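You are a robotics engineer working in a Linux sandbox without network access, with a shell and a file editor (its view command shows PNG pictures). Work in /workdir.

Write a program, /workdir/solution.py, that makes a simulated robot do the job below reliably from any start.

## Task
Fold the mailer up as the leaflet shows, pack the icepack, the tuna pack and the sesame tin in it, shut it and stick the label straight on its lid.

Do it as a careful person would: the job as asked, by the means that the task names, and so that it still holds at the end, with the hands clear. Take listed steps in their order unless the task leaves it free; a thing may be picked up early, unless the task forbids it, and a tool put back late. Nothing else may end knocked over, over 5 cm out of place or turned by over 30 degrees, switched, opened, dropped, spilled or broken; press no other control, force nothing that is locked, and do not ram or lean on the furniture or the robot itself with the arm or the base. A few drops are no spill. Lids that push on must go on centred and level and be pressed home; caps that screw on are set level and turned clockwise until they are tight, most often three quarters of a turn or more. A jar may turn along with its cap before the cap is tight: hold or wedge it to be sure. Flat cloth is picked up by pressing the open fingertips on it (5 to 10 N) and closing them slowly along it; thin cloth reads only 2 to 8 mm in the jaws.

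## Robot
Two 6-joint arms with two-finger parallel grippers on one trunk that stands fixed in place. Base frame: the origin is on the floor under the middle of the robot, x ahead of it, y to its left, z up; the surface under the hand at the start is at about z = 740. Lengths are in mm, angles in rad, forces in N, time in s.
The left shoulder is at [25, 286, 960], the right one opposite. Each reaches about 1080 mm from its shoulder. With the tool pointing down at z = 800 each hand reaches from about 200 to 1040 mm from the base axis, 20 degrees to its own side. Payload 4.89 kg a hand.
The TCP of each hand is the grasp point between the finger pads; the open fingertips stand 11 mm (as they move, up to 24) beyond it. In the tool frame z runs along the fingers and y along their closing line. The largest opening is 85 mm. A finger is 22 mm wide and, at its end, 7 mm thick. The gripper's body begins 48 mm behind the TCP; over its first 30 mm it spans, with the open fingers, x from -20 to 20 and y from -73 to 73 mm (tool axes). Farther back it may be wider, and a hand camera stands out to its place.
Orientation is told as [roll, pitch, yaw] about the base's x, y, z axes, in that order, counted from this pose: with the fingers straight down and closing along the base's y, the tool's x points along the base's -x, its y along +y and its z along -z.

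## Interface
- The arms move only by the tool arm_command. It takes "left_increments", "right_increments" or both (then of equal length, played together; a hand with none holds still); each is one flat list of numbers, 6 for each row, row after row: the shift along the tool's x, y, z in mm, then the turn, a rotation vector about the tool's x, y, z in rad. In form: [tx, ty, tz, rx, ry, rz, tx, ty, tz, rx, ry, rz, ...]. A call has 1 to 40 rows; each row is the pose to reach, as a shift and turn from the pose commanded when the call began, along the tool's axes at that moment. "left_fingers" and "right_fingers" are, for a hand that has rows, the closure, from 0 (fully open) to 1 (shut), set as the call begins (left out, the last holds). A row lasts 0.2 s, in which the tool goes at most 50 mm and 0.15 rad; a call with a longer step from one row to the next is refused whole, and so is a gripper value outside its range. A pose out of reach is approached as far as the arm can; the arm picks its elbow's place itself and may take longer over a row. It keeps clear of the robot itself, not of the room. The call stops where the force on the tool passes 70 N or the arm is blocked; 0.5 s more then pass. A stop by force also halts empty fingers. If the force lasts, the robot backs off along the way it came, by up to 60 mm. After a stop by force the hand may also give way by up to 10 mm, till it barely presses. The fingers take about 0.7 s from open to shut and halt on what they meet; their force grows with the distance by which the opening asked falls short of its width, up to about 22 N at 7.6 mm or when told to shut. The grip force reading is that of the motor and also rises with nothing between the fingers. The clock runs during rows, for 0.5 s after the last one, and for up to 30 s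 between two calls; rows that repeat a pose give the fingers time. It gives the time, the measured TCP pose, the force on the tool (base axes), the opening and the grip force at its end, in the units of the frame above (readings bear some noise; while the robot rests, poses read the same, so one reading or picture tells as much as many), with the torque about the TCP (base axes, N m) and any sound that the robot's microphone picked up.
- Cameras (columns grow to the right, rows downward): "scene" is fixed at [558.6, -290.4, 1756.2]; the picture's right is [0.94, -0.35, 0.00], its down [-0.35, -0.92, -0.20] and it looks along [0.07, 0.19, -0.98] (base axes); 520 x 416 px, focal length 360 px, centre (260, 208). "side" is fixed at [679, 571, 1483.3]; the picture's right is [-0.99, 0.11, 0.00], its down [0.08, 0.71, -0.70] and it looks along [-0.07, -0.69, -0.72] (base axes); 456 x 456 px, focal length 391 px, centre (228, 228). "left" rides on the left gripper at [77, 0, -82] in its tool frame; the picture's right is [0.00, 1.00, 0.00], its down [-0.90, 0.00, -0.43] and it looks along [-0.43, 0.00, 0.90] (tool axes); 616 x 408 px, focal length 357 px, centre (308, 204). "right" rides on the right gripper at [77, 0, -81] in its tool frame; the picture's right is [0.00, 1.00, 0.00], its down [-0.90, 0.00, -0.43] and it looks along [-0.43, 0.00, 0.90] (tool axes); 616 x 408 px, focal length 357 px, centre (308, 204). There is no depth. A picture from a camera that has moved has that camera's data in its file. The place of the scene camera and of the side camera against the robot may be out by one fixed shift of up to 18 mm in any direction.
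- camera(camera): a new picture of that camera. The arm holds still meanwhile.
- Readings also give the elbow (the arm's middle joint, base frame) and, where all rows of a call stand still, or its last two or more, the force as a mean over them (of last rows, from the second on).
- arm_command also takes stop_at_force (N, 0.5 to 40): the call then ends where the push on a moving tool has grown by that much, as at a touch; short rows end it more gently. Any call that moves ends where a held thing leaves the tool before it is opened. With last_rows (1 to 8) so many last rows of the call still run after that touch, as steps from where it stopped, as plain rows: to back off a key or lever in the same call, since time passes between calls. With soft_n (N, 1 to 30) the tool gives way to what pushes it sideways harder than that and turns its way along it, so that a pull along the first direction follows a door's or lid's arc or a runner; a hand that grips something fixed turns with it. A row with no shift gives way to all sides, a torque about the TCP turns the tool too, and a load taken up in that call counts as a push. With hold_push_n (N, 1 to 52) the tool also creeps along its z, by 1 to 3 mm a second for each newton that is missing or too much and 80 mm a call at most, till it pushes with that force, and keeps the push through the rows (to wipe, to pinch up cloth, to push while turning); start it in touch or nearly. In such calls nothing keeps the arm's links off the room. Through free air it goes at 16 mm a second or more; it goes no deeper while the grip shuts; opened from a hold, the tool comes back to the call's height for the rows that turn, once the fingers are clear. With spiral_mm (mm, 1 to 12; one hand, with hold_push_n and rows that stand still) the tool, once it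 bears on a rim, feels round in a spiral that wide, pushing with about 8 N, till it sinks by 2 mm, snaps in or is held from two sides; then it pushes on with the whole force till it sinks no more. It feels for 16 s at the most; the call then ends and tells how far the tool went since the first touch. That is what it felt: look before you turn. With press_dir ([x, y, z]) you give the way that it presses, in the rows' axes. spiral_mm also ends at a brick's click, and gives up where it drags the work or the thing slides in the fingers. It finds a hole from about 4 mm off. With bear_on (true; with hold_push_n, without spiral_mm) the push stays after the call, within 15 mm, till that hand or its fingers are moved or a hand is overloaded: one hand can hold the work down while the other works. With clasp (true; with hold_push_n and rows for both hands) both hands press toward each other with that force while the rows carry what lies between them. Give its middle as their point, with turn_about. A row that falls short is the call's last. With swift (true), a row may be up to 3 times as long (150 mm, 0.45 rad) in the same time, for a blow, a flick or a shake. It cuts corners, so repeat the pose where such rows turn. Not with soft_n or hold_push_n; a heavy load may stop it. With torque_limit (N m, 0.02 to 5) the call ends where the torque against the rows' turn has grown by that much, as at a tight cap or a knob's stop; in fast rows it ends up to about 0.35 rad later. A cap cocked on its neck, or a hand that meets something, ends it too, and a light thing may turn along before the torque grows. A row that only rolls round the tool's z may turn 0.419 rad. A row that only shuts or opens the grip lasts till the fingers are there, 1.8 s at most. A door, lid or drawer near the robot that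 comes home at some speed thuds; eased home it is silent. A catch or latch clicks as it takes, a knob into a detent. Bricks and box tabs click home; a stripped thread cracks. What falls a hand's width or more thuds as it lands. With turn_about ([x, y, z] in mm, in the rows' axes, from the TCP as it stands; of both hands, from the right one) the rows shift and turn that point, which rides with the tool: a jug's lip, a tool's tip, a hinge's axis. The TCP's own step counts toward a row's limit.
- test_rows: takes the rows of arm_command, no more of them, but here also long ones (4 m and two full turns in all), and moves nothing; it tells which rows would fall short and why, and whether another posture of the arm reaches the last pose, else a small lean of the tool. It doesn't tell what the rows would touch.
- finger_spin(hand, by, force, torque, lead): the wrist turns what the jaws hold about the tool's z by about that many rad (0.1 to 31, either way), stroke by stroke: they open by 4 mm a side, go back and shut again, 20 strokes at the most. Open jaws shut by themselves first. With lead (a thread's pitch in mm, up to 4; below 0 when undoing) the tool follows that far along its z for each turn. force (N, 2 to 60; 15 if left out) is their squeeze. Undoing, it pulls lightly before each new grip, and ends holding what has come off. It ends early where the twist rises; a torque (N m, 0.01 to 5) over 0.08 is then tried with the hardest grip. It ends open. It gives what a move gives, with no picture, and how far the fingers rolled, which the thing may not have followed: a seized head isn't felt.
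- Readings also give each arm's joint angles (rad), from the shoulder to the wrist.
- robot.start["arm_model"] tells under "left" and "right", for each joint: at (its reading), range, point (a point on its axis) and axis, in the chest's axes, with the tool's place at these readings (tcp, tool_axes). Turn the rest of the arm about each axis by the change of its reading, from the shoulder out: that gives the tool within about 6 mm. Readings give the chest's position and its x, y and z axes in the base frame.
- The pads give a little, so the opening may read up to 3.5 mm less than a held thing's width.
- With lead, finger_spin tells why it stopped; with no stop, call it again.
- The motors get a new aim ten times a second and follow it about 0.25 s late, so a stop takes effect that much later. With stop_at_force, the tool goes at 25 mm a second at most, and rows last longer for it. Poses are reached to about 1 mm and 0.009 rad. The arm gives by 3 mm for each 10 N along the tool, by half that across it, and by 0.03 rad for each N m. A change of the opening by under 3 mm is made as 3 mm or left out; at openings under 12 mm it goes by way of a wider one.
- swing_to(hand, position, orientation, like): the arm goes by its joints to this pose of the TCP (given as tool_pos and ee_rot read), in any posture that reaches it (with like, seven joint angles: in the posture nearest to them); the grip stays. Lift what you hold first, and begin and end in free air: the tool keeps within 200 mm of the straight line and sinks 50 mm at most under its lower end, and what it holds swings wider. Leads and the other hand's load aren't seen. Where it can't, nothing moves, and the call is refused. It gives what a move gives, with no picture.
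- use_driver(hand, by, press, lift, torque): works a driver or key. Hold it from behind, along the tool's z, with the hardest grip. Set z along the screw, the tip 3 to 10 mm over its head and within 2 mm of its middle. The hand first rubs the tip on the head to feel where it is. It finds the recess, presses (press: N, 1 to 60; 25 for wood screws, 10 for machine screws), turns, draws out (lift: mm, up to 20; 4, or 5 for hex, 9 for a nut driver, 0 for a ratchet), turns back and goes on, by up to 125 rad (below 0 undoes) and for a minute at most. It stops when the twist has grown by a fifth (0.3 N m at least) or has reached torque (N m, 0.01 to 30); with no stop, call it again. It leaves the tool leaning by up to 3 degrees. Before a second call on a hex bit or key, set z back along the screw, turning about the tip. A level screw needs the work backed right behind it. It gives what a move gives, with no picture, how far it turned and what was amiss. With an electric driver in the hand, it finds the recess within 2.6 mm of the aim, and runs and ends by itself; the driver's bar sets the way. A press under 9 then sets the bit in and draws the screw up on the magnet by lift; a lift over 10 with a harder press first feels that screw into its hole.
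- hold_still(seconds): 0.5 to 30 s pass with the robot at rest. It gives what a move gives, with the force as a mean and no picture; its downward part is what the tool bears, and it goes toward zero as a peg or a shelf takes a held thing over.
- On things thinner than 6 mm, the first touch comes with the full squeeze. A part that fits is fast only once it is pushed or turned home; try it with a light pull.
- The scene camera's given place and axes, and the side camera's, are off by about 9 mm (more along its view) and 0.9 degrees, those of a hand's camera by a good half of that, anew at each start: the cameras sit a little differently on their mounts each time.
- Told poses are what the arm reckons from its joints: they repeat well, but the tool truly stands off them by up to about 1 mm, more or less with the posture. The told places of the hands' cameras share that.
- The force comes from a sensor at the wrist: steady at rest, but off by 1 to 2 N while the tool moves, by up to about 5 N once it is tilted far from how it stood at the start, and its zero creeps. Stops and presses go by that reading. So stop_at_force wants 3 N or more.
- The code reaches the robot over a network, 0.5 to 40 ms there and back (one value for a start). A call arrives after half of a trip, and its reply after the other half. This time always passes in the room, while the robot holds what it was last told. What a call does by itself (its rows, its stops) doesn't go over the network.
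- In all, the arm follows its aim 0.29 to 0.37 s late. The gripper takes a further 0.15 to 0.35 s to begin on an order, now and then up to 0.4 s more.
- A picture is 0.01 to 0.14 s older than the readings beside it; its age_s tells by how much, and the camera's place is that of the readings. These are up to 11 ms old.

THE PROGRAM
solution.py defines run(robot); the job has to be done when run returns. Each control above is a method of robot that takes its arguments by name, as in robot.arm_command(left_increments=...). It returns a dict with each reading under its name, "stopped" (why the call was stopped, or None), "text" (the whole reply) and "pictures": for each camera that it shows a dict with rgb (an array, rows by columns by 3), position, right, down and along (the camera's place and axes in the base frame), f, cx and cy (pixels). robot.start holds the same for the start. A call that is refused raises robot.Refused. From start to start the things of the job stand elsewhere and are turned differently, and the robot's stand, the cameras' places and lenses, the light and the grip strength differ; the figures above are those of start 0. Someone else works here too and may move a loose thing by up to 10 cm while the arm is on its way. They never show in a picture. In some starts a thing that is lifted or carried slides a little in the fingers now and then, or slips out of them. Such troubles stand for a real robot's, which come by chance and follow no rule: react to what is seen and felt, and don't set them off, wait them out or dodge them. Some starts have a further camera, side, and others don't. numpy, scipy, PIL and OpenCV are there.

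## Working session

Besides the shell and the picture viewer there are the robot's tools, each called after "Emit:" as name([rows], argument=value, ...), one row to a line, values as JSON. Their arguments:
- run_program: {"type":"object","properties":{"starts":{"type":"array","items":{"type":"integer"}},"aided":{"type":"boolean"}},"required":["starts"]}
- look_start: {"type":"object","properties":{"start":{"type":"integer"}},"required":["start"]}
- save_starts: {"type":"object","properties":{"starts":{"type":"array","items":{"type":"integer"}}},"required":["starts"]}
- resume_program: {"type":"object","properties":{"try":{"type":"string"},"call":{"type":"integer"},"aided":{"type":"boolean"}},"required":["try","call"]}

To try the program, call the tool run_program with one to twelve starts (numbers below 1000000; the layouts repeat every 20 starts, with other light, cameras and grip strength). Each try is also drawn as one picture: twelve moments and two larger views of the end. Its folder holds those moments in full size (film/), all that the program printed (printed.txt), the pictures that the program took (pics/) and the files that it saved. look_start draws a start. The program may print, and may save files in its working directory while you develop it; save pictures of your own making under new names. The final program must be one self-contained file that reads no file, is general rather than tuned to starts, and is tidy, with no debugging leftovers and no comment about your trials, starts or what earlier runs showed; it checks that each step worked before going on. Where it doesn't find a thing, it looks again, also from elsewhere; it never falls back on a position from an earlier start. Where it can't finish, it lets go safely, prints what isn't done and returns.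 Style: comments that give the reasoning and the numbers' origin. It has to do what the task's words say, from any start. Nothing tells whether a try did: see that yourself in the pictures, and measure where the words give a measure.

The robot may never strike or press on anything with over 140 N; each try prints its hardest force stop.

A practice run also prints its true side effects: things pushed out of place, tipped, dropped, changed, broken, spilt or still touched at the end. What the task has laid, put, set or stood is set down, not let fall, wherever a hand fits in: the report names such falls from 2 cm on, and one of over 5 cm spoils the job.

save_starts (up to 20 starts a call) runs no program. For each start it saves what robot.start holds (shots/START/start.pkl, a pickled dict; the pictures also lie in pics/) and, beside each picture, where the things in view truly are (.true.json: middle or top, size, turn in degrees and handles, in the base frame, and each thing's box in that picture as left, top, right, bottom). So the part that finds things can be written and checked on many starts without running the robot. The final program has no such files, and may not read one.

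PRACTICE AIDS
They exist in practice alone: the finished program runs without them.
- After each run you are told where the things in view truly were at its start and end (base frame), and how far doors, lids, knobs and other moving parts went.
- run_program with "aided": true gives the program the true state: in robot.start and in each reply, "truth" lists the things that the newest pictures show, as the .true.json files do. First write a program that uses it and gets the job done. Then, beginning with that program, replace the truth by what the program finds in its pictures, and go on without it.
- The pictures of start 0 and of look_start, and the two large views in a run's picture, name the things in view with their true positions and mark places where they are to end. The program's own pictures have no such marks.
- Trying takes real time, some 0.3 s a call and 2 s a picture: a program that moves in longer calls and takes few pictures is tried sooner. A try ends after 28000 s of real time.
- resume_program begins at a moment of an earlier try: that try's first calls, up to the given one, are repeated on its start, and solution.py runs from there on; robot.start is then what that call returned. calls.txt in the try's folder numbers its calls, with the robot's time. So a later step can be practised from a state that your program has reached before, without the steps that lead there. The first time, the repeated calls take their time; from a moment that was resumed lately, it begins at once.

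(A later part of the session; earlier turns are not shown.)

```bash
cd /workdir && cat src/30_vision*
```

```text
# ---------------------------------------------------------------- pictures

def sample(image, pixels):
    """The image at these (column, row) positions, interpolated; 0 outside of it."""
    flat = np.reshape(pixels, (-1, pixels.shape[-2], 2)).astype(np.float32)
    values = cv2.remap(np.asarray(image, np.float32), flat, None, cv2.INTER_LINEAR)
    return values.reshape(pixels.shape[:-1])


def square(size):
    return np.ones((size, size), np.uint8)


def contours(mask):
    return cv2.findContours(np.uint8(mask), cv2.RETR_EXTERNAL, cv2.CHAIN_APPROX_SIMPLE)[0]


class View:
    """A hand camera's picture with its colour classes, which ignore how bright it is.

    mount is the camera's error on its mount: a shift and a turn in its own axes.
    """

    def __init__(self, camera, picture, mount):
        self.camera, self.mount = camera, mount
        self.told_position = np.array(picture["position"], float)
        told = np.array([picture["right"], picture["down"], picture["along"]], float).T
        self.told_axes = Rotation.from_matrix(told).as_matrix()
        self.focal, self.middle = picture["f"], vec(picture["cx"], picture["cy"]) - 0.5
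        self.rgb = np.asarray(picture["rgb"], np.float32)
        self.smooth = cv2.GaussianBlur(self.rgb, (0, 0), 0.7) + 1
        self.hue, self.saturation, _ = cv2.split(cv2.cvtColor(self.smooth / 256, cv2.COLOR_RGB2HSV))
        red, _, blue = cv2.split(self.smooth)
        self.card = self.has_hue(220, 16, 0.3)
        self.card_patches = cv2.connectedComponents(cv2.morphologyEx(np.uint8(self.card), cv2.MORPH_OPEN, square(3)))[1]
        # Table and floor: what is warm in colour, wider than the card's brown cut edges, and not
        # enclosed as the packed goods are.
        patches = cv2.connectedComponents(cv2.morphologyEx(np.uint8(red > 1.2 * blue + 4), cv2.MORPH_OPEN, square(7)))[1]
        self.warm = np.isin(patches, np.r_[patches[0], patches[-1], patches[:, 0], patches[:, -1]]) & (patches > 0)
        # Wood and the cut edges cancel out of this, so that it measures the blue cover.
        wood = np.median(blue[self.warm] / red[self.warm]) if self.warm.any() else 0.5
        self.blue = self.rgb[..., 2] - wood * self.rgb[..., 0]

    def has_hue(self, hue, spread, saturation):
        return (abs(wrap(self.hue - hue)) < spread) & (self.saturation > saturation)

    def pose(self, mount=None):
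        mount = self.mount if mount is None else mount
        return self.told_position + self.told_axes @ mount[:3], self.told_axes @ turn(mount[3:], 1)

    def project(self, points, mount=None):
        position, axes = self.pose(mount)
        ahead = (points - position) @ axes
        return self.focal * ahead[..., :2] / np.maximum(ahead[..., 2:], 10) + self.middle

    def from_above(self, image, xs, ys, height):
        """The image as a map of the level plane at that height, indexed by x, then y."""
        grid = np.stack(np.meshgrid(xs, ys, [TABLE + height], indexing="ij"), -1)[:, :, 0]
        return sample(image, self.project(grid))

    def silhouette(self, frames):
        """The pixels that the mailer covers."""
        mask = np.zeros(self.card.shape, np.uint8)
        for name, (axes, shift) in frames.items():
            for z in (0, CARD):
                corners = np.array([(x, y, z) for x, y in PANELS[name].outline]) @ axes.T + shift
                cv2.fillPoly(mask, [np.round(self.project(corners) * 16).astype(np.int32)], 1, shift=4)
        return mask


def find_edges(inside, outside, cover, pixels, normals, reach):
    """Along each normal, the nearest step from an inside to an outside pixel (nan where none).

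    The step is placed to a fraction of a pixel by summing the cover over 3 px to either side.
    """
    offsets = np.arange(-reach - 3, reach + 3.1, 0.5)
    lines = pixels[:, None] + offsets[:, None] * normals[:, None]
    is_step = (sample(inside, lines)[:, :-12] > 0.9) & (sample(outside, lines)[:, 12:] > 0.9)
    windows = np.lib.stride_tricks.sliding_window_view(sample(cover, lines), 13, axis=1)
    high, low = windows[..., :2].mean(-1), windows[..., -2:].mean(-1)
    beyond = (windows.mean(-1) - (high + low) / 2) / np.maximum(high - low, 1) * 6.5
    found = np.where(is_step & (abs(beyond) < 0.6), offsets[6:-6] + beyond, np.inf)
    nearest = found[np.arange(len(found)), abs(found).argmin(1)]
    return np.where(np.isfinite(nearest), nearest, np.nan)


def solve_step(residuals, values, prior, spread, scale):
    """One Gauss-Newton step that discounts residuals well over scale, held to a prior."""
    errors = residuals(values)
    slopes = np.array([(residuals(values + d) - errors) / 0.01 for d in 0.01 * np.eye(len(values))]).T
    # Neighbouring points share their errors, so each counts as if it were good to only 1.5 px.
    weighted = slopes.T / (1 + (errors / scale) ** 2) ** 2 / 1.5 ** 2
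    normal = weighted @ slopes + np.diag(spread ** -2.0)
    return values - np.linalg.solve(normal, weighted @ errors + (values - prior) / spread ** 2)


def scan(votes, around, reach, swing):
    """The place, within that reach and swing, whose points gather the most votes.

    votes lists (view, image of votes, points in the thing's frame).
    """
    shifts = np.array([(x, y, 0) for x in steps(-reach, reach, 12) for y in steps(-reach, reach, 12)])
    votes = [(view, cv2.GaussianBlur(np.float32(image), (0, 0), 3), points) for view, image, points in votes]
    best = -np.inf, around
    for yaw in around.yaw + steps(-swing, swing, 6):
        turned = around._replace(yaw=yaw)
        scores = sum(sample(image, view.project(turned.to_base(points) + shifts[:, None])).mean(1)
                     for view, image, points in votes)
        dx, dy, _ = shifts[scores.argmax()]
        best = max(best, (scores.max(), Place(around.x + dx, around.y + dy, wrap(yaw))))
    return best[1]


# ---------------------------------------------------------------- finding the mailer

def outline_edges(view, frames, reach):
    """Points on the mailer's silhouette, with the card-to-table edges seen near them."""
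    names, points, pixels, normals = [], [], [], []
    for name, (axes, shift) in frames.items():
        rim, outward = RIMS[name]
        rim = rim + UP * CARD * (axes[:, 2] @ (view.pose()[0] - shift) > 0)
        at, ahead, out = (view.project((rim + d) @ axes.T + shift) for d in (0, np.cross(UP, outward), outward))
        normal = (ahead - at)[:, ::-1] * (1, -1)
        normal *= np.sign(np.sum(normal * (out - at), axis=1, keepdims=True))
        names += [name] * len(rim)
        points.append(rim)
        pixels.append(at)
        normals.append(normal / (np.linalg.norm(normal, axis=1, keepdims=True) + 1e-9))
    names, points, pixels, normals = np.array(names), *map(np.vstack, (points, pixels, normals))
    offsets = find_edges(view.card, view.warm, view.blue, pixels, normals, reach)
    # The cut edge beside a face is at most the card's thickness wide.
    distance = np.linalg.norm(view.pose()[0] - frames["floor"][1])
    beyond = pixels + normals * (2 + CARD * view.focal / distance)
    keep = np.isfinite(offsets) & (sample(view.silhouette(frames), beyond) < 0.1)
    return names[keep], points[keep], (pixels + normals * offsets[:, None])[keep], normals[keep]


def fit_mailer(views, guess, loose=None, mounts=None):
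    """Fit the mailer's outline to the pictures.

    loose maps the creases that may differ from the guess to their spread. With mounts, the
    cameras' errors are fitted too, and updated in place. Returns the mailer and how many
    outline points bear it out.
    """
    loose, mounts = loose or {}, mounts or {}
    prior = np.r_[guess.place, 0, 0, 0, [guess.folds.get(name, 0) for name in loose], np.zeros(6 * len(mounts))]
    tilt = (1.0, 0.3, 0.7) if guess.folds else (0.01, 0.01, 0.01)
    spread = np.r_[20, 20, 8, tilt, list(loose.values()), [5, 5, 5, 0.6, 0.6, 0.6] * len(mounts)]
    values = np.concatenate([prior[:6 + len(loose)], *mounts.values()])

    def unpack(v):
        mailer = Mailer(Place(*v[:3]), guess.folds, tuple(v[3:6])).folded(dict(zip(loose, v[6:])))
        return mailer, dict(zip(mounts, v[6 + len(loose):].reshape(-1, 6)))

    def residuals(v):
        mailer, trial_mounts = unpack(v)
        frames, errors = mailer.frames(), []
        for view, (names, points, seen, normals) in zip(views, pairs):
            placed = points.copy()
            for name in set(names):
                placed[names == name] = points[names == name] @ frames[name][0].T + frames[name][1]
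            errors.append(np.sum((view.project(placed, trial_mounts.get(view.camera)) - seen) * normals, axis=1))
        return np.concatenate(errors)

    for reach in (24, 18, 12, 8, 5, 3, 3):
        frames = unpack(values)[0].frames()
        pairs = [outline_edges(view, frames, reach) for view in views]
        for _ in range(2):
            values = solve_step(residuals, values, prior, spread, reach / 2)
        for camera, mount in unpack(values)[1].items():
            mounts[camera][:] = mount
    return unpack(values)[0], int(np.sum(abs(residuals(values)) < 1.2))


def search_mailer(views, guess, reach, swing):
    """The guess, moved to where it lies on the most blue and the least wood."""
    frames = panel_frames(guess.folds)
    points = np.vstack([FACES[name] @ axes.T + shift for name, (axes, shift) in frames.items()])
    votes = [(view, view.card - 2.0 * view.warm, points) for view in views]
    return guess._replace(place=scan(votes, guess.place, reach, swing))


def mismatch(views, mailer):
    """Card that sticks out of the mailer's silhouette plus wood inside of it, as a share of its area."""
    frames, wrong, area = mailer.frames(), 0, 1
    for view in views:
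        mask, patches = view.silhouette(frames), view.card_patches
        inner, outside = cv2.erode(mask, square(5)) > 0, cv2.dilate(mask, square(5)) == 0
        own = np.bincount(patches[inner], minlength=patches.max() + 1) > 50
        wrong += np.count_nonzero(own[patches[outside & (patches > 0)]]) + np.count_nonzero(view.warm & inner)
        area += np.count_nonzero(mask)
    return wrong / area


def search_folds(views, guess, creases):
    """The guess, with each of these creases in turn at the angle that suits the pictures best."""
    for name in creases:
        expected = guess.folds.get(name, 0)
        # A small charge on each degree keeps a panel that hides in the silhouette at its expected angle.
        angle = min(expected + np.arange(-140, 100, 5),
                    key=lambda a: 2e-5 * abs(a - expected) + mismatch(views, guess.folded({name: a})))
        guess = guess.folded({name: angle})
    return guess


# ---------------------------------------------------------------- finding the other things

# Sizes as measured from above, and the hues of the goods' tops.
Good = namedtuple("Good", "name length width hue")
GOODS = [
    Good("icepack", 105, 52, (188, 15, 0.35)),
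    Good("tuna pack", 100, 48, (357, 11, 0.4)),
    Good("sesame tin", 50, 50, (48, 12, 0.63)),
]
GOOD_HEIGHT, TRAY_FLOOR = 16, 4
LABEL_OUTLINE = [(-23, -45), (23, -45), (23, 45), (-23, 45)]
FEEDER_HEIGHT = 75


def find_good(views, good, top):
    """The place of a good whose top is at that height, with yaw along its length, or None."""
    found = []
    for view in views:
        x, y, z = view.pose()[0]
        xs, ys = x + np.arange(-500, 600), y + np.arange(-600, 600)
        mask = np.uint8(view.from_above(view.has_hue(*good.hue), xs, ys, top) > 0.5)
        # Closing the gaps that print and stickers leave makes the top one patch.
        for contour in contours(cv2.morphologyEx(mask, cv2.MORPH_CLOSE, square(7))):
            (j, i), (a, b), angle = cv2.minAreaRect(contour)
            place = Place(xs[0] + i, ys[0] + j, wrap(90 * (a > b) - angle, 180))
            misfit = max(abs(max(a, b) - good.length), abs(min(a, b) - good.width))
            if misfit < 13 and cv2.contourArea(contour) > 0.4 * a * b:
                # The steeper the view, the less the sides add to the patch.
                found.append((misfit + 10 * np.hypot(place.x - x, place.y - y) / (z - TABLE), place))
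    return min(found)[1] if found else None


def search_label(views, around, reach):
    """Where a pale patch of the label's size has the feeder's dark top behind it."""
    label = face_points(LABEL_OUTLINE, 14) * (1, 1, 0) + UP * FEEDER_HEIGHT
    feeder = np.array([(x, y, FEEDER_HEIGHT) for x in (32, 57, 82, 107) for y in (-48, -16, 16, 48)])
    votes = []
    for view in views:
        # In the blue channel wood is about half as bright as the label and twice as bright as the feeder.
        shade = np.log2(view.smooth[..., 2] / np.median(view.smooth[..., 2][view.warm]))
        grey = view.saturation < 0.3
        # The shut fingers, dark too, come in 10 degrees below the picture's middle and widen from there.
        rows, columns = np.indices(grey.shape)
        clear = abs(columns - view.middle[0]) > 45 + 0.9 * (rows - view.middle[1] - 0.18 * view.focal)
        votes.append((view, clear * np.where(grey, np.clip(2 * shade + 1, -1, 1), -1), label))
        votes.append((view, clear * np.where(grey, np.clip(-2 * shade, -1, 1), -1), feeder))
    return scan(votes, around, reach, 60)


def fit_label(views, middle, axes, spread):
    """Fit the label's outline, from this guess with these spreads of shift and turn in its axes.

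    Returns its middle, its axes and the share of its outline that bears them out.
    """
    rim, outward = rim_points(LABEL_OUTLINE, 4)

    def placed(v, points):
        return middle + (points @ turn(v[3:], 1).T + v[:3]) @ axes.T

    def paper_edges(view, reach):
        pixels = view.project(placed(values, rim))
        normals = view.project(placed(values, rim + outward)) - pixels
        normals /= np.linalg.norm(normals, axis=1, keepdims=True)
        # The weakest channel is high on white alone. The print is filled in, as the margin encloses it.
        white = view.rgb.min(axis=2)
        paper = np.percentile(sample(white, view.project(placed(values, rim * 0.7))), 85)
        patch = np.uint8((white > 0.68 * paper) & (view.saturation < 0.27))
        cv2.drawContours(patch, contours(patch), -1, 1, -1)
        cover = np.where(cv2.erode(patch, square(3)), paper, np.minimum(white, paper))
        offsets = find_edges(patch, 1 - patch, cover, pixels, normals, reach)
        keep = np.isfinite(offsets)
        return rim[keep], (pixels + normals * offsets[:, None])[keep], normals[keep]

    def residuals(v):
        return np.concatenate([np.sum((view.project(placed(v, points)) - seen) * normals, axis=1)
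                               for view, (points, seen, normals) in zip(views, pairs)])

    values = np.zeros(6)
    for reach in (24, 16, 10, 5, 3, 3):
        pairs = [paper_edges(view, reach) for view in views]
        for _ in range(2):
            values = solve_step(residuals, values, np.zeros(6), np.array(spread, float), reach / 2)
    support = np.sum(abs(residuals(values)) < 1.5) / len(rim) / len(views)
    return placed(values, np.zeros(3)), axes @ turn(values[3:], 1), support
```

```bash
cd /workdir && cat src/40_arms* src/50_room*
```

```text
# ---------------------------------------------------------------- tool poses

Pose = namedtuple("Pose", "position axes")
FULL_GAP = 85.0
SHUT_TIP = vec(0, 0, 24)
CAMERA_ON_TOOL, CAMERA_TILT = vec(77, 0, -82), 25.5


def pointing(along, camera):
    """Tool axes with the fingers along that direction and the camera's side toward the other."""
    z = unit(along)
    x = unit(camera - z * (z @ camera))
    return np.column_stack([x, np.cross(z, x), z])


def lean(x, y, camera=-EX):
    """Tool axes with the fingers down and the wrist leaning by these angles toward +x and +y."""
    return pointing(-vec(sin(x) / cos(x), sin(y) / cos(y), 1), camera)


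def between_tips(gap):
    """The tool's point midway between the fingertips, which swing back on 57 mm links as they open."""
    return vec(0, 0, 24.2 - 0.93 * (57.1 - np.sqrt(57.1 ** 2 - (gap / 2 - 5) ** 2)))


def pad_end(axes, gap, side):
    """The tool's point at the end of the pad of the finger on that side."""
    return between_tips(gap) + EY * np.sign(axes[:, 1] @ side) * gap / 2


def foremost(axes, direction, gap=0, side=None):
    """The tool's point that meets a plane first: on the shut tips, or on the finger on that side."""
    # A fingertip's corners: across its width, out from the pad's face and back from its end.
    corners = np.array([(sign * x, y, -z) for sign in (1, -1) for x, y, z in (
        (9, 0, 0), (11, 0, 2), (9, 6.5, 0), (11, 6.5, 2), (7.5, 13, 6.5))])
    if side is None:
        corners = corners[corners[:, 1] > 0]
        corners = np.vstack([corners, corners * (1, -1, 1)]) + SHUT_TIP
    else:
        corners = corners * (1, np.sign(axes[:, 1] @ side), 1) + pad_end(axes, gap, side)
    ahead = axes.T @ direction
    depths = corners @ ahead
    # Corners within a millimetre or so of each other share the contact.
    middle = np.average(corners, axis=0, weights=np.exp((depths - depths.max()) / 0.7))
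    return middle + ahead * (depths.max() - middle @ ahead)


def tip_at(point, axes, on_tool=SHUT_TIP):
    """The pose with these axes that brings that point of the tool to the point."""
    return Pose(np.asarray(point, float) - axes @ on_tool, axes)


def touching(point, axes, direction=-UP):
    """The pose in which the shut fingertips, going in that direction, just touch at the point."""
    return tip_at(point, axes, foremost(axes, direction))


def camera_at(position, target, fingers=EX):
    """The pose in which the camera looks from there at the target, the fingers to that side of it."""
    axes = pointing(np.subtract(target, position), -fingers) @ turn(EY, CAMERA_TILT)
    return tip_at(position, axes, CAMERA_ON_TOOL)


def shifted(pose, by):
    return Pose(pose.position + by, pose.axes)


def swung(pose, centre, axis, angle):
    swing = turn(axis, angle)
    return Pose(centre + swing @ (pose.position - centre), swing @ pose.axes)


class Frame(namedtuple("Frame", "place mirror")):
    """A thing's frame, with y reversed if mirror is -1. The gripper is its own mirror image."""

    @property
    def axes(self):
        return self.place.axes * (1, self.mirror, 1)

    def to_base(self, pose):
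        return Pose(self.place.origin + self.axes @ pose.position, self.axes @ pose.axes * (1, self.mirror, 1))

    def from_base(self, pose):
        return Pose((pose.position - self.place.origin) @ self.axes, self.axes.T @ pose.axes * (1, self.mirror, 1))


# ---------------------------------------------------------------- moving the arms

class Arms:
    """Both hands, moved through poses given in the frame that the work is done in."""

    def __init__(self, robot):
        self.robot, self.readings = robot, robot.start
        self.frame = Frame(Place(0, 0, 0), 1)
        self.hands = {side: Hand(self, side) for side in ("left", "right")}
        self.clicked = False

    def move(self, paths, gaps=None, step=40, dwell=0, **options):
        """Take hands through their poses together, step mm a row; True if a touch ended it."""
        hands, count = list(paths), max(map(len, paths.values()))
        stations = [[self.frame.to_base(path[min(i, len(path) - 1)]) for path in paths.values()] for i in range(count)]
        rows = self.fill_in(hands, stations + stations[-1:] * dwell, step)
        for hand, gap in (gaps or {}).items():
            if gap is not None:
                options[f"{hand.side}_fingers"] = float(np.clip(1 - gap / FULL_GAP, 0, 1))
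        while rows:
            stopped = self.send(hands, rows[:40], options)
            if stopped and "held thing left" in stopped:
                # Said also when a pinched flap springs out of opening fingers. Steps that carry
                # something check their grip themselves.
                rows = self.fill_in(hands, rows[int(re.search(r"row (\d+)", stopped).group(1)) - 1:], step)
            elif stopped and "stop_at_force" not in options:
                raise Setback(stopped)
            elif stopped:
                return True
            else:
                rows = rows[40:]
        for hand in hands:
            hand.settle("hold_push_n" in options)
        return False

    @staticmethod
    def fill_in(hands, stations, step):
        """Rows through the stations, at most step mm and 0.13 rad apart (the robot allows 0.15)."""
        rows = []
        for starts, ends in zip([[hand.commanded for hand in hands]] + stations, stations):
            legs = [(a, b.position - a.position, Rotation.from_matrix(a.axes.T @ b.axes).as_rotvec())
                    for a, b in zip(starts, ends)]
            size = max(max(np.linalg.norm(shift) / step, np.linalg.norm(spin) / 0.13, 1) for _, shift, spin in legs)
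            rows += [[Pose(a.position + shift * part, a.axes @ Rotation.from_rotvec(spin * part).as_matrix())
                      for a, shift, spin in legs] for part in steps(0, size, 1)[1:] / size]
        return rows

    def send(self, hands, rows, options):
        increments = {}
        for hand, poses in zip(hands, zip(*rows)):
            origin, axes = hand.commanded
            increments[f"{hand.side}_increments"] = [float(value) for pose in poses for value in (
                *(pose.position - origin) @ axes, *Rotation.from_matrix(axes.T @ pose.axes).as_rotvec())]
        self.readings = self.robot.arm_command(**increments, **options)
        self.clicked |= "click" in str(self.readings.get("heard"))
        for hand, pose in zip(hands, rows[-1]):
            hand.commanded = pose
        if self.readings["stopped"]:
            for hand in self.hands.values():
                hand.commanded = hand.measured
        return self.readings["stopped"]


class Hand:
    """One hand. Rows count from the commanded pose, which the robot doesn't tell; it is tracked here."""

    def __init__(self, arms, side):
        self.arms, self.side = arms, side
        self.commanded, self.loaded = self.measured, False
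        self.mount = np.zeros(6)

    def reading(self, name):
        return self.arms.readings[f"{self.side}_{name}"]

    @property
    def measured(self):
        axes = Rotation.from_euler("xyz", self.reading("ee_rot")).as_matrix() * (-1, 1, -1)
        return Pose(np.array(self.reading("tool_pos"), float), axes)

    @property
    def pose(self):
        return self.arms.frame.from_base(self.measured)

    @property
    def aim(self):
        return self.arms.frame.from_base(self.commanded)

    @property
    def gap(self):
        return self.reading("finger_gap")

    @property
    def force(self):
        force = self.arms.readings.get(f"{self.side}_mean force", self.reading("contact_force"))
        return np.array(force, float) @ self.arms.frame.axes

    def point(self, on_tool=SHUT_TIP):
        return self.pose.position + self.pose.axes @ on_tool

    def settle(self, pushing):
        """Bring the tracked command up to date, and make sure that the pose was reached."""
        load = np.linalg.norm(self.force)
        if pushing or self.loaded:
            # A held push moves the command unseen. It equals the reading again once the hand is free.
            self.commanded, self.loaded = self.measured, pushing or load > 6
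        elif np.linalg.norm(self.measured.position - self.commanded.position) > 8 + 0.45 * load:
            raise Setback(f"the {self.side} hand fell short of its pose")

    def move(self, *path, gap=None, **options):
        return self.arms.move({self: list(path)}, {self: gap}, **options)

    def shift(self, by, **options):
        return self.move(shifted(self.aim, np.asarray(by, float)), **options)

    def grip(self, gap, dwell=4):
        self.move(self.aim, gap=gap, dwell=dwell)

    def push(self, force, direction, *path, **options):
        """Push that way with that force, along the path or on the spot."""
        press = self.commanded.axes.T @ self.arms.frame.axes @ unit(direction)
        self.move(*(path or [self.aim]), hold_push_n=force, press_dir=press.tolist(), **options)

    def view(self):
        return View(self.side, self.arms.robot.camera(camera=self.side)["pictures"][self.side], self.mount)


# ---------------------------------------------------------------- choosing where to work

def zone(*boxes):
    """Points that fill boxes given as (x from, x to, y from, y to)."""
    return np.array([(x, y, 0) for x0, x1, y0, y1 in boxes for x in steps(x0, x1, 25) for y in steps(y0, y1, 25)])


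# What the card and the hands sweep in the mailer's frame, with the worker on the -y side:
# first below the top of the tray's goods, then below the top of the feeder.
Sweep = namedtuple("Sweep", "low high")
BLANK = zone((-122, 195, -136, 136), (-53, 53, -238, 238), (195, 286, -90, 90))
BACK_WALL_SWEEP = Sweep(np.vstack([BLANK, zone((130, 260, -140, -50), (-30, 10, 150, 260))]),
                        zone((130, 320, -250, -50), (-110, 50, 150, 290)))
EARS_SWEEP = Sweep(zone((-130, 130, -270, -85), (-53, 53, -238, 260)), zone((-220, 180, -320, 0), (-110, 50, 150, 290)))
SIDE_WALL_SWEEP = Sweep(zone((-35, 20, -370, -238), (-53, 53, -238, 90)), zone((-110, 50, -400, -90)))
LID_SWEEP = Sweep(zone((-53, 53, -90, 90)), zone((-53, 190, -140, 140), (30, 80, -330, -90)))


def mirrored(sweep, mirror):
    return Sweep(*(points * (1, mirror, 1) for points in sweep))


class Room:
    """A map of the table's free top: whatever looked like wood in any picture, and the blank."""

    CELL = 5
    XS, YS = np.arange(200, 1300, CELL), np.arange(-900, 900, CELL)

    def __init__(self, views, mailer, goods, label):
        free = np.zeros((len(self.XS), len(self.YS)), np.uint8)
        for view in views:
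            # The floor is redder than the table's wood, and everything else is greyer or bluer.
            tint = np.log(view.smooth[..., 1:] / view.smooth[..., :1])
            usual = np.median(tint[view.warm & (tint[..., 0] > -0.45)], axis=0)
            wood = (abs(tint - usual) < (0.14, 0.3)).all(axis=2)
            free |= view.from_above(wood, self.XS, self.YS, 0) > 0.5
        beside = abs(self.YS - mailer.place.y) < 450
        self.edge = self.XS[np.argmax(free[:, beside].mean(axis=1) > 0.4)]
        # The blank may be 10 mm off as yet, as the cameras' mounts are still unknown.
        covered = np.zeros_like(free)
        for panel in PANELS.values():
            corners = mailer.place.to_base([(x, y, 0) for x, y in panel.outline])
            cv2.fillPoly(covered, [np.int32(self.cells(corners).round())], 1)
        free |= cv2.dilate(covered, square(5))
        free[self.XS < self.edge + 15] = 1
        free = cv2.morphologyEx(free, cv2.MORPH_CLOSE, square(4))
        self.mark(free, label, 52, 0)
        # No part of the tray is farther than 100 mm from a good.
        free_above = free.copy()
        for place in goods:
            self.mark(free_above, place, 110, 1)
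        self.margins = [self.CELL * (cv2.distanceTransform(area, cv2.DIST_L2, 5)
                                     - cv2.distanceTransform(1 - area, cv2.DIST_L2, 5)) for area in (free, free_above)]

    def cells(self, points):
        return (points[..., 1::-1] - (self.YS[0], self.XS[0])) / self.CELL

    def mark(self, area, place, radius, value):
        cv2.circle(area, np.int32(self.cells(place.origin).round()).tolist(), radius // self.CELL, value, -1)

    def clearance(self, sweep, places):
        """How far the sweep keeps from everything else, with the mailer at each of these places."""
        x, y, yaw = np.array(places).T[..., None]
        least = np.inf
        for (along, across, _), margin in zip((points.T for points in sweep), self.margins):
            placed = np.stack([x + along * cos(yaw) - across * sin(yaw), y + along * sin(yaw) + across * cos(yaw)], -1)
            least = np.minimum(least, sample(margin, self.cells(placed)).min(axis=1))
        return least

    def best_place(self, sweeps, now):
        """The place for this work, and its merit in mm of clearance."""
        # The floor has to lie on the table, and the wrists have to clear the robot's trunk. Beyond
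        # that, near and square to the robot suits both arms best.
        nearest = max(self.edge + 75, NEAREST_WORK)
        places = [now] + [Place(x, y, yaw) for x in nearest + np.arange(0, 61, 10)
                          for y in np.arange(-220, 221, 10) for yaw in np.arange(-15, 16, 5)]
        x, y, yaw = np.array(places).T
        merit = np.min([self.clearance(sweep, places) for sweep in sweeps], axis=0).clip(max=30)
        merit -= 0.1 * abs(x - nearest) + 0.04 * abs(y) + 0.5 * abs(yaw)
        merit[0] += 6 if now.x > nearest - 8 else -np.inf
        return places[merit.argmax()], merit.max()

    def way(self, start, end, sweep):
        """Places from start to end, bowed sideways or turning early or late if that clears more."""
        parts = steps(0, 1, 10 / max(start.distance(end), 10))[1:]
        change = vec(end.x - start.x, end.y - start.y, wrap(end.yaw - start.yaw))
        ways = [[Place(*(start + change * (t, t, t ** late) + EY * bow * sin(180 * t))) for t in parts]
                for bow in (0, 25, -25) for late in (1, 2, 0.6)]
        return max(ways, key=lambda places: self.clearance(sweep, places).clip(max=10).sum())


NEAREST_WORK = 500
```

```bash
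cd /workdir && cat src/60_job*
```

```text
# ---------------------------------------------------------------- the job

class Crease(namedtuple("Crease", "hinge flat")):
    """A point on a level crease, and the direction in which its panel lies when flat."""

    def along(self, angle):
        return self.flat * cos(angle) + UP * sin(angle)

    def inward(self, angle):
        return UP * cos(angle) - self.flat * sin(angle)

    def point(self, angle, radius, outside=0.0, y=0.0):
        """On the panel at that angle, or that far outside of its middle plane."""
        return self.hinge + self.along(angle) * radius - self.inward(angle) * outside + EY * y

    def angle(self, point):
        return np.degrees(np.arctan2((point - self.hinge) @ UP, (point - self.hinge) @ self.flat))


BACK = Crease(vec(51.5, 0, 1.5), EX)
FRONT = Crease(vec(-51.5, 0, 1.5), -EX)
SIDE_TOP = Crease(vec(-8, -83, 72), -EY)
LID_HINGE = vec(51.5, 0, 71)
LID_TOP = 72.5
LABEL_Y = -20
LABEL_DIP, LABEL_BITE = 40, 7
LABEL_GRIP = pointing((cos(LABEL_DIP), 0, -sin(LABEL_DIP)), EY)
OTHER = {"left": "right", "right": "left"}


def with_lid(angle, pose):
    """A pose given about the hinge of the upright lid, turned with the lid to that angle."""
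    return shifted(swung(pose, np.zeros(3), -EY, angle), LID_HINGE)


def require(condition, complaint):
    if not condition:
        raise Setback(complaint)


class Job:
    """The steps, each of which begins and ends with both hands up where their cameras see the mailer.

    A crease yields from about 16 degrees on and then springs back by a third of the rest, so
    every panel is bent well past the angle at which it is to stay.
    """

    def __init__(self, robot):
        self.arms = Arms(robot)
        self.mailer = self.room = self.label = None
        self.goods, self.carrying = {}, False
        self.worker, self.holder = self.arms.hands["right"], self.arms.hands["left"]

    # ------------------------------------------------------------ looking

    def take_sides(self, side):
        """Make that side's hand the worker, and work in the mailer's frame."""
        self.worker, self.holder = self.arms.hands[side], self.arms.hands[OTHER[side]]
        self.arms.frame = Frame(self.mailer.place, 1 if side == "right" else -1)

    def lookout(self, hand):
        """Beside the mailer and above the upright lid, with all of it in the picture."""
        return camera_at((-130, -210 if hand is self.worker else 210, 370), (40, 0, 50))

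    def stand_by(self, *hands):
        hands = hands or (self.worker, self.holder)
        self.arms.move({hand: [self.lookout(hand)] for hand in hands}, {hand: 0 for hand in hands}, dwell=1)

    def look_over_table(self, x):
        """Four pictures from high up that cover the table within the arms' reach."""
        self.arms.frame = Frame(Place(0, 0, 0), 1)
        hands, views = self.arms.hands.values(), []
        for ys in ((420, -100), (180, -340)):
            self.arms.move({hand: [camera_at((x, y, 540), (x + 120, y, 0))] for hand, y in zip(hands, ys)},
                           {hand: 0 for hand in hands}, dwell=1)
            views += [hand.view() for hand in hands]
        return views

    def survey(self):
        """Find the blank, the goods, the label and the free room between them."""
        views = []
        for x in (480, 580):
            views += self.look_over_table(x)
            rough = search_mailer(views, Mailer(Place(630, 0, 0), {}), 300, 180)
            self.mailer, support = fit_mailer(views, search_mailer(views, rough, 24, 12))
            self.goods = {good: find_good(views, good, TRAY_FLOOR + GOOD_HEIGHT) for good in GOODS}
            self.label = search_label(views, Place(700, 0, 0), 620)
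            if support > 80 and all(self.goods.values()):
                break
        require(support > 80, "the blank was not found")
        self.room = Room(views, self.mailer, filter(None, self.goods.values()), self.label)

    def locate(self, views, expected):
        """The mailer that suits the pictures best, and whether it truly suits them."""
        guess = self.mailer.folded(expected)
        # Creases at rest shift by a few degrees as their neighbours are folded.
        loose = {name: 8 if name in expected else 5 for name in guess.folds}
        best = np.inf, guess
        for search in (lambda: guess, lambda: search_folds(views, best[1], expected),
                       lambda: search_mailer(views, guess, 140, 36),
                       lambda: search_folds(views, search_mailer(views, self.mailer, 140, 36), loose)):
            mailer, support = fit_mailer(views, search(), loose)
            misfit = mismatch(views, mailer)
            if support > 40 and misfit < best[0]:
                best = misfit, mailer
            if best[0] < 0.008:
                break
        return best[1], best[0] < 0.03

    def look(self, expected=None, hands=None):
        """Update the mailer from the lookouts; expected holds the creases that were just worked on."""
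        hands = hands or (self.worker, self.holder)
        for attempt in range(3):
            self.stand_by(*hands)
            views = [hand.view() for hand in hands] if attempt < 2 else self.look_over_table(480)
            mailer, seen = self.locate(views, expected or {})
            moved = mailer.place.distance(self.mailer.place)
            self.mailer = mailer
            self.take_sides(self.worker.side)
            if seen and moved < 40 and attempt < 2:
                return
        self.stand_by(*hands)
        self.mailer, seen = self.locate([hand.view() for hand in hands], expected or {})
        self.take_sides(self.worker.side)
        require(seen, "the mailer doesn't look as it should")

    def check_unmoved(self):
        """Just before the holder lands: is the mailer still where it was seen?"""
        mailer, support = fit_mailer([self.worker.view()], self.mailer, dict.fromkeys(self.mailer.folds, 5))
        require(support > 25 and mailer.place.distance(self.mailer.place) < 7, "the mailer has been moved")

    def calibrate(self):
        """Find how each camera sits on its mount, from the flat blank seen in three directions."""
        views = []
        for side in self.arms.hands:
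            self.take_sides(side)
            self.stand_by()
            views.append(self.worker.view())
            aside = shifted(self.lookout(self.holder), vec(0, 130, 0))
            for fingers in (vec(0.3, 1, 0), vec(0.3, -1, 0)):
                self.arms.move({self.worker: [camera_at((0, -30, 330), (30, 0, 0), fingers)], self.holder: [aside]},
                               dwell=1)
                views.append(self.worker.view())
        mounts = {side: hand.mount for side, hand in self.arms.hands.items()}
        self.mailer, support = fit_mailer(views, self.mailer, mounts=mounts)
        self.take_sides(self.worker.side)
        self.stand_by()
        require(support > 500, "the pictures of the blank don't agree")

    # ------------------------------------------------------------ holding and moving the mailer

    def hold_down(self, x, y, force=45):
        """The holder presses on the flat card there, leaning out of the worker's way."""
        poses = [touching((x, y, CARD + height), lean(0, 50)) for height in (45, 15, 7, 1)]
        self.holder.move(poses[0], gap=0)
        if self.worker.aim.position[2] > 250:
            self.check_unmoved()
        self.holder.move(*poses[1:], step=30)
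        self.holder.push(force, -UP, dwell=8, bear_on=True)

    def lift_holder(self):
        # The arm is sprung by 0.3 mm for each newton, which has to be given back first.
        self.holder.shift(UP * 30, step=6)

    def pinch_front_wall(self, sweep=None):
        """The holder takes the front wall near its own end, and brings the mailer to where there is room."""
        holder, axes = self.holder, lean(0, 30, EY)
        pinch = tip_at((-51.5, 45, 48), axes, between_tips(3))
        holder.move(shifted(pinch, vec(-3, 25, 60)), gap=58)
        self.check_unmoved()
        holder.move(shifted(pinch, vec(-3, 10, 20)), pinch, step=15, dwell=1)
        holder.grip(0, dwell=5)
        require(1.5 < holder.gap < 5, "the front wall isn't in the fingers")
        if sweep:
            start = self.mailer.place
            end, _ = self.room.best_place([mirrored(sweep, self.arms.frame.mirror)], start)
            if end != start:
                way = self.room.way(start, end, LID_SWEEP)
                self.arms.move({hand: self.riding(hand.aim, way) for hand in (holder, self.worker)}, step=15, dwell=1)
                self.mailer = self.mailer._replace(place=end)
                self.take_sides(self.worker.side)

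    def release_front_wall(self):
        self.holder.grip(30, dwell=2)
        self.holder.shift((0, 35, 60))

    def riding(self, pose, places):
        """The path of a pose that is fixed to the mailer while this goes through those places."""
        frame = self.arms.frame
        return [frame.from_base(Frame(place, frame.mirror).to_base(pose)) for place in places]

    def slide_blank(self, end):
        """Two fingertips press on the floor; rubber holds on card better than card does on wood."""
        start = self.mailer.place
        self.take_sides("left" if start.y + end.y > 0 else "right")
        self.stand_by()
        axes = lean(0, 0, -EX if abs(wrap(start.yaw)) < 100 else EX)
        poses = [tip_at((0, 0, CARD + height), axes, between_tips(70)) for height in (150, 30, 8, 1)]
        self.worker.move(*poses, gap=70)
        self.worker.push(8, -UP, dwell=5)
        way = self.room.way(start, end, Sweep(BLANK, BLANK))
        self.worker.push(8, -UP, *self.riding(self.worker.aim, way), step=12, dwell=1)
        self.worker.shift(UP * 60, step=20)
        self.mailer = self.mailer._replace(place=end)
        self.take_sides(self.worker.side)

    def bring_blank_to_work(self):
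        """Move the blank to where its walls and ears can be folded; returns the side to begin from."""
        ears = [EARS_SWEEP, mirrored(EARS_SWEEP, -1)]
        plans = {side: self.room.best_place([mirrored(BACK_WALL_SWEEP, mirror)] + ears, self.mailer.place)
                 for side, mirror in (("right", 1), ("left", -1))}
        side = max(plans, key=lambda name: plans[name][1])
        self.take_sides(side)
        for _ in range(5):
            self.look()
            if self.mailer.place.distance(plans[side][0]) < 16:
                return side
            self.slide_blank(plans[side][0])
        raise Setback("the blank didn't slide")

    # ------------------------------------------------------------ folding

    def lift_by_edge(self, crease, y, radius, inward, camera, angle, push):
        """Lift a flat panel by the friction of one pad on its cut edge, so far that it stays ajar.

        The tool leans outward, so that the other finger clears the card. A slip leaves the edge
        a little off the table, where the pad gets a better hold if it leans more.
        """
        worker, gap = self.worker, 46
        start = crease.point(0, radius, CARD / 2, y) - inward * 7
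        for slant in (5, 12, 5, 12, 5):
            axes = pointing(inward * sin(slant) - UP * cos(slant), camera)
            pad = pad_end(axes, gap, -inward)
            worker.move(*(tip_at(start + UP * z, axes, pad) for z in (110, 40, 6)), gap=gap, step=30, dwell=1)
            worker.move(tip_at(start - UP * 2, axes, pad), step=1.5, stop_at_force=3)
            worker.shift(inward * 7.5 + UP * 0.3, step=2)
            for _ in range(2):
                worker.push(push, inward, dwell=5)
            held = True
            angles = np.linspace(0, angle, 4)
            for low, high in zip(angles, angles[1:]):
                origin = worker.point(pad) - crease.along(low) * radius
                path = [tip_at(origin + crease.along(a) * radius, axes, pad) for a in np.linspace(low, high, 5)[1:]]
                towards = turn(np.cross(crease.flat, UP), (low + high) / 2) @ inward
                worker.push(push, towards, *path, step=10)
                # With nothing to push against, the hand creeps on toward the crease.
                held = (worker.pose.position - path[-1].position) @ towards < 5
                if not held:
                    break
            worker.shift(crease.along(high) * 16, step=8, dwell=1)
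            if held:
                return pad
        raise Setback("the edge slipped off the finger")

    def fold_back_wall(self):
        """Back wall, lid and tuck flap rise as one; the crease nearest to the floor takes the bend."""
        worker = self.worker
        self.hold_down(-10, 156)
        if self.mailer.folds.get("back", 0) < 9:
            # The wing's slanting rear edge is the nearest one behind the wall. With more than about
            # 6 N on it the lid's crease would buckle.
            self.lift_by_edge(BACK, -102, 155.5, unit((-0.945, 0.326, 0)), vec(0.326, 0.945, 0), 51, 5.5)
            worker.shift((30, -40, 10), gap=0)
        else:
            worker.move(tip_at((150, -200, 200), lean(0, -20, vec(-1, 1, 0))))

        def axes(a):
            return lean(np.interp(a, (40, 90, 125, 150), (0, 15, 12, 0)), np.interp(a, (50, 110), (-50, -20)), EY)

        def under(a):
            return tip_at(BACK.point(a, 195, 14, np.interp(a, (40, 90), (-58, -50))), axes(a))

        def push(a, radius=195, y=-50):
            return touching(BACK.point(a, radius, CARD / 2, y), axes(a), BACK.inward(max(a, 90)))

        def on_wall(a):
            # From 137 degrees on, the wall's ears meet the side panels and the arm gives way by 8 mm.
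            return shifted(push(a, 58, 20), -UP * np.interp(a, (137, 146), (0, 8)))

        worker.move(*(tip_at(point, axes(0)) for point in ((246, -105, 100), (246, -95, 13), (246, -58, 13))), step=25)
        worker.move(*map(under, range(12, 86, 6)), *map(push, range(90, 121, 6)), step=25, dwell=1)
        slide = [push(120, 150, -30), push(120, 80, 10), on_wall(120)]
        worker.move(*slide, step=20, dwell=1)
        worker.move(*map(on_wall, steps(124, 160, 3)), step=6)
        # The wall sinks on by some 4 degrees a second as its ears slide aside. From 156 it springs back
        # to upright, and only then are its ears low enough for the side walls to close over them.
        for _ in range(10):
            reached = BACK.angle(worker.point(foremost(axes(150), BACK.inward(150))))
            print("    reached", round(reached, 1))
            if reached > 153.5:
                break
            worker.move(on_wall(160 if reached < 149 else 157), step=6)
        worker.move(*map(on_wall, range(154, 120, -6)), *reversed(slide), *map(push, range(120, 79, -8)),
                    push(80, y=-130), step=20)
        worker.move(tip_at((40, -190, 240), lean(0, -20, vec(-1, 1, 0))))
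        self.lift_holder()

    def fold_front_wall(self):
        """Raise the wall while the floor is held right behind it, then bend it over from outside."""
        worker = self.worker
        if self.mailer.folds.get("front", 0) < 40:
            self.hold_down(0, 66)
            pad = self.lift_by_edge(FRONT, 30, 70.5, EX, -EY, 39, 12)

            def lift(a, radius=56, y=0):
                axes = lean(np.interp(a, (50, 85), (-30, -5)), 0, -EY)
                return tip_at(FRONT.point(a, radius, CARD / 2, y), axes, pad)

            # The outer finger goes under the wall, which rises between the two.
            below = [tip_at((x, 30, z), lift(0).axes, pad) for x, z in ((-135, 30), (-133, 5), (-112, 5))]
            rise = [lift(a, np.interp(a, (10, 40), (60, 56)), np.interp(a, (30, 80), (30, 0))) for a in steps(10, 108, 7)]
            worker.move(*below, *rise, *map(lift, steps(101, 52, 7)), lift(52, 100), step=12, dwell=1)
            self.lift_holder()
        self.hold_down(10, 156)

        def over(a, ahead=0.0):
            axes = lean(np.interp(a, (60, 100, 150), (-45, -30, -25)), 0, -EY)
            give = vec(ahead, 0, -np.interp(a, (137, 146), (0, 8)))
            return touching(FRONT.point(a, 57, CARD / 2, 20) + give, axes, FRONT.inward(max(a, 70)))

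        worker.move(shifted(over(35), vec(-40, 0, 40)), shifted(over(35), -EX * 25), over(35), gap=0, dwell=1)
        ahead = 0.0
        for low, high in ((35, 136), (136, 141), (141, 146), (146, 150), (150, 154)):
            worker.move(*(over(a, ahead) for a in steps(low, high, 5)[1:]), step=8, dwell=2)
            # The sprung arm would shove the blank along; give way to that push.
            ahead += 0.2 * (worker.force[0] + 2) - 0.8 * (high > 140)
        worker.move(*map(over, range(148, 70, -6)), step=10, dwell=1)
        worker.shift((-30, 0, 60))
        self.lift_holder()

    def fold_ears(self):
        """Push the two ears on the worker's side round until they nearly lie on their walls."""
        worker = self.worker
        self.hold_down(0, 156, 35)
        for sign, wall in ((1, "back"), (-1, "front")):
            def push(a):
                radius, height, slant = (np.interp(a, (60, 100), ends) for ends in ((42, 34), (22, 15), (-60, -55)))
                along, outside = vec(-sign * sin(a), -cos(a), 0), vec(sign * cos(a), -sin(a), 0)
                axes = lean(sign * np.interp(a, (0, 90, 160), (25, 0, -10)), slant)
                contact = foremost(axes, -outside)
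                pose = tip_at(vec(sign * 52.5, -85, 0) + along * radius + outside * CARD / 2, axes, contact)
                return shifted(pose, UP * (height - pose.position[2] - 22 * axes[2, 2]))

            start = min(self.mailer.folds.get(f"{worker.side} {wall} ear", 0), -15) - 25
            behind = push(start)
            worker.move(shifted(behind, vec(-0.4 * behind.position[0], -90, 70)), shifted(behind, vec(0, -45, 10)),
                        behind, gap=0)
            worker.move(*map(push, steps(start + 10, 162, 10)), step=12, dwell=3)
            worker.move(*map(push, steps(152, 70, 10)), step=12, dwell=1)
            worker.shift((0, -50, 30))
        if all(self.mailer.folds.get(f"{self.holder.side} {ear}", 0) > 60 for ear in ("front ear", "back ear")):
            self.right_back_wall()
        self.lift_holder()

    def right_back_wall(self):
        """Folding its ears has opened the back wall by a few degrees; a push on the tuck flap restores it."""
        def push(a):
            return touching(BACK.point(a, 205, CARD / 2, -35), lean(12, -20), -EX)

        self.worker.move(shifted(push(68), vec(-90, -150, 40)), shifted(push(68), vec(0, -80, 50)),
                         *map(push, range(68, 105, 6)), dwell=1)
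        self.worker.move(*map(push, range(98, 79, -6)), step=15)
        self.worker.shift((0, -130, 30))

    def raise_side_wall(self, inner_finger):
        """Lift the flat side panel with one finger, and carry its inner wall over the top."""
        worker, holder, level = self.worker, self.holder, self.holder.aim
        outer = Crease(vec(SIDE_TOP.hinge[0], -88.5, 1.5), -EY)

        def rolled(a):
            # About the floor's far edge, which lifts the side panel enough for a finger to go under.
            return swung(level, vec(0, 88.5, 0), -EX, a)

        def low(y, z):
            return tip_at((outer.hinge[0], y, z), lean(0, -50))

        def under(a, gap=0):
            axes = lean(np.interp(a, (30, 80), (0, -8)), np.interp(a, (25, 70), (-50, -15)))
            return tip_at(outer.point(a, 122, 14 if gap else 8), axes, pad_end(axes, gap, EY))

        worker.move(low(-275, 60), gap=0)
        self.arms.move({holder: [rolled(4), rolled(8)], worker: [low(-260, 30), low(-255, 10)]}, step=12, dwell=1)
        worker.move(low(-212, 10), step=15)
        angles = range(10, 65, 6)
        self.arms.move({worker: [under(a) for a in angles],
                        holder: [rolled(np.interp(a, (10, 40), (8, 0))) for a in angles]}, step=15, dwell=1)
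        # The fingers open while the inner one keeps the panel up; the other comes to stand outside of the wall.
        worker.move(under(64), under(64, FULL_GAP), gap=FULL_GAP, step=30, dwell=2)
        worker.move(*(under(a, FULL_GAP) for a in (72, 81, 90)),
                    *(inner_finger(SIDE_TOP.point(a, 53, np.interp(a, (100, 170), (14, 2))), FULL_GAP, -15)
                      for a in range(100, 191, 10)), step=20, dwell=1)

    def fold_side_wall(self):
        """Raise the outer wall, roll the inner one over the ears, and push its tab into the slot."""
        worker, x = self.worker, SIDE_TOP.hinge[0]

        def inner_finger(point, gap, slant):
            axes = lean(-8, slant)
            return tip_at(point, axes, pad_end(axes, gap, EY))

        def close_in(point, slant):
            # The outer finger stays against the upright outer wall.
            gap = (point[1] + 90.5) / cos(slant)
            worker.move(inner_finger(point, gap, slant), gap=gap, step=4, dwell=1)

        self.pinch_front_wall(SIDE_WALL_SWEEP)
        if self.mailer.folds.get(f"{worker.side} outer", 0) < 12:
            self.raise_side_wall(inner_finger)
        else:
            # A wall that has sprung open again is curled. The outer finger goes under it and pushes it up.
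            worker.move(*(inner_finger((x, y, z), FULL_GAP, -50) for y, z in ((-170, 140), (-150, 80), (-100, 85))),
                        inner_finger((x, -33, 105), FULL_GAP, -45), gap=FULL_GAP, step=20, dwell=1)
            for z, slant in ((85, -35), (65, -22)):
                close_in(vec(x, -33, z), slant)
        for a, radius in ((205, 54), (220, 55), (235, 55), (250, 54), (262, 54)):
            close_in(SIDE_TOP.point(a, radius, CARD / 2) + (0, 1.5, -1), np.interp(a, (190, 250), (-15, 0)))
        self.arms.clicked = False
        for _ in range(2):
            worker.move(inner_finger((x, -80, 18), 10, 0), gap=0, dwell=4)
            require(7 < worker.gap < 17, "the side wall isn't in the fingers")
            # The pads drag the inner wall down as they slip; the tab goes home at 30 to 45 N.
            worker.shift(-UP * 28, step=3.5, dwell=2)
            worker.move(worker.pose, step=5)
            if self.arms.clicked:
                break
            worker.grip(16, dwell=2)
            worker.move(inner_finger((x, -77, 20), 16, 0), step=4)
        worker.grip(30, dwell=3)
        require(self.arms.clicked, "the side wall's tab didn't click home")
        worker.move(tip_at((x, -84, 95), lean(-8, 0)))
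        seat = [touching((0, -84, z), lean(-5, 0)) for z in (84, 76, 73, 70, 67)]
        worker.move(seat[0], gap=0, dwell=3)
        worker.move(*seat[1:], step=3, dwell=2)
        worker.shift(UP * 30, step=10)
        self.release_front_wall()

    def bend_lid_back(self):
        """The upright lid would be in the gripper's way; bent to 75 degrees it stays at about 35."""
        def push(a, away=CARD / 2):
            axes, face = lean(np.interp(a, (-75, 0), (-10, -35)), -15, -EY), turn(-EY, a)
            return touching(LID_HINGE + face @ (-away, -20, 88), axes, face @ EX)

        self.pinch_front_wall(LID_SWEEP)
        self.worker.move(shifted(push(0, 25), vec(-20, -60, 0)), push(0, 25), gap=0)
        self.worker.move(*map(push, steps(0, -75, 7.5)), step=15, dwell=1)
        self.worker.move(*map(push, steps(-67.5, -15, 7.5)), step=15, dwell=1)
        self.worker.shift((-30, -60, 20))
        self.release_front_wall()
```

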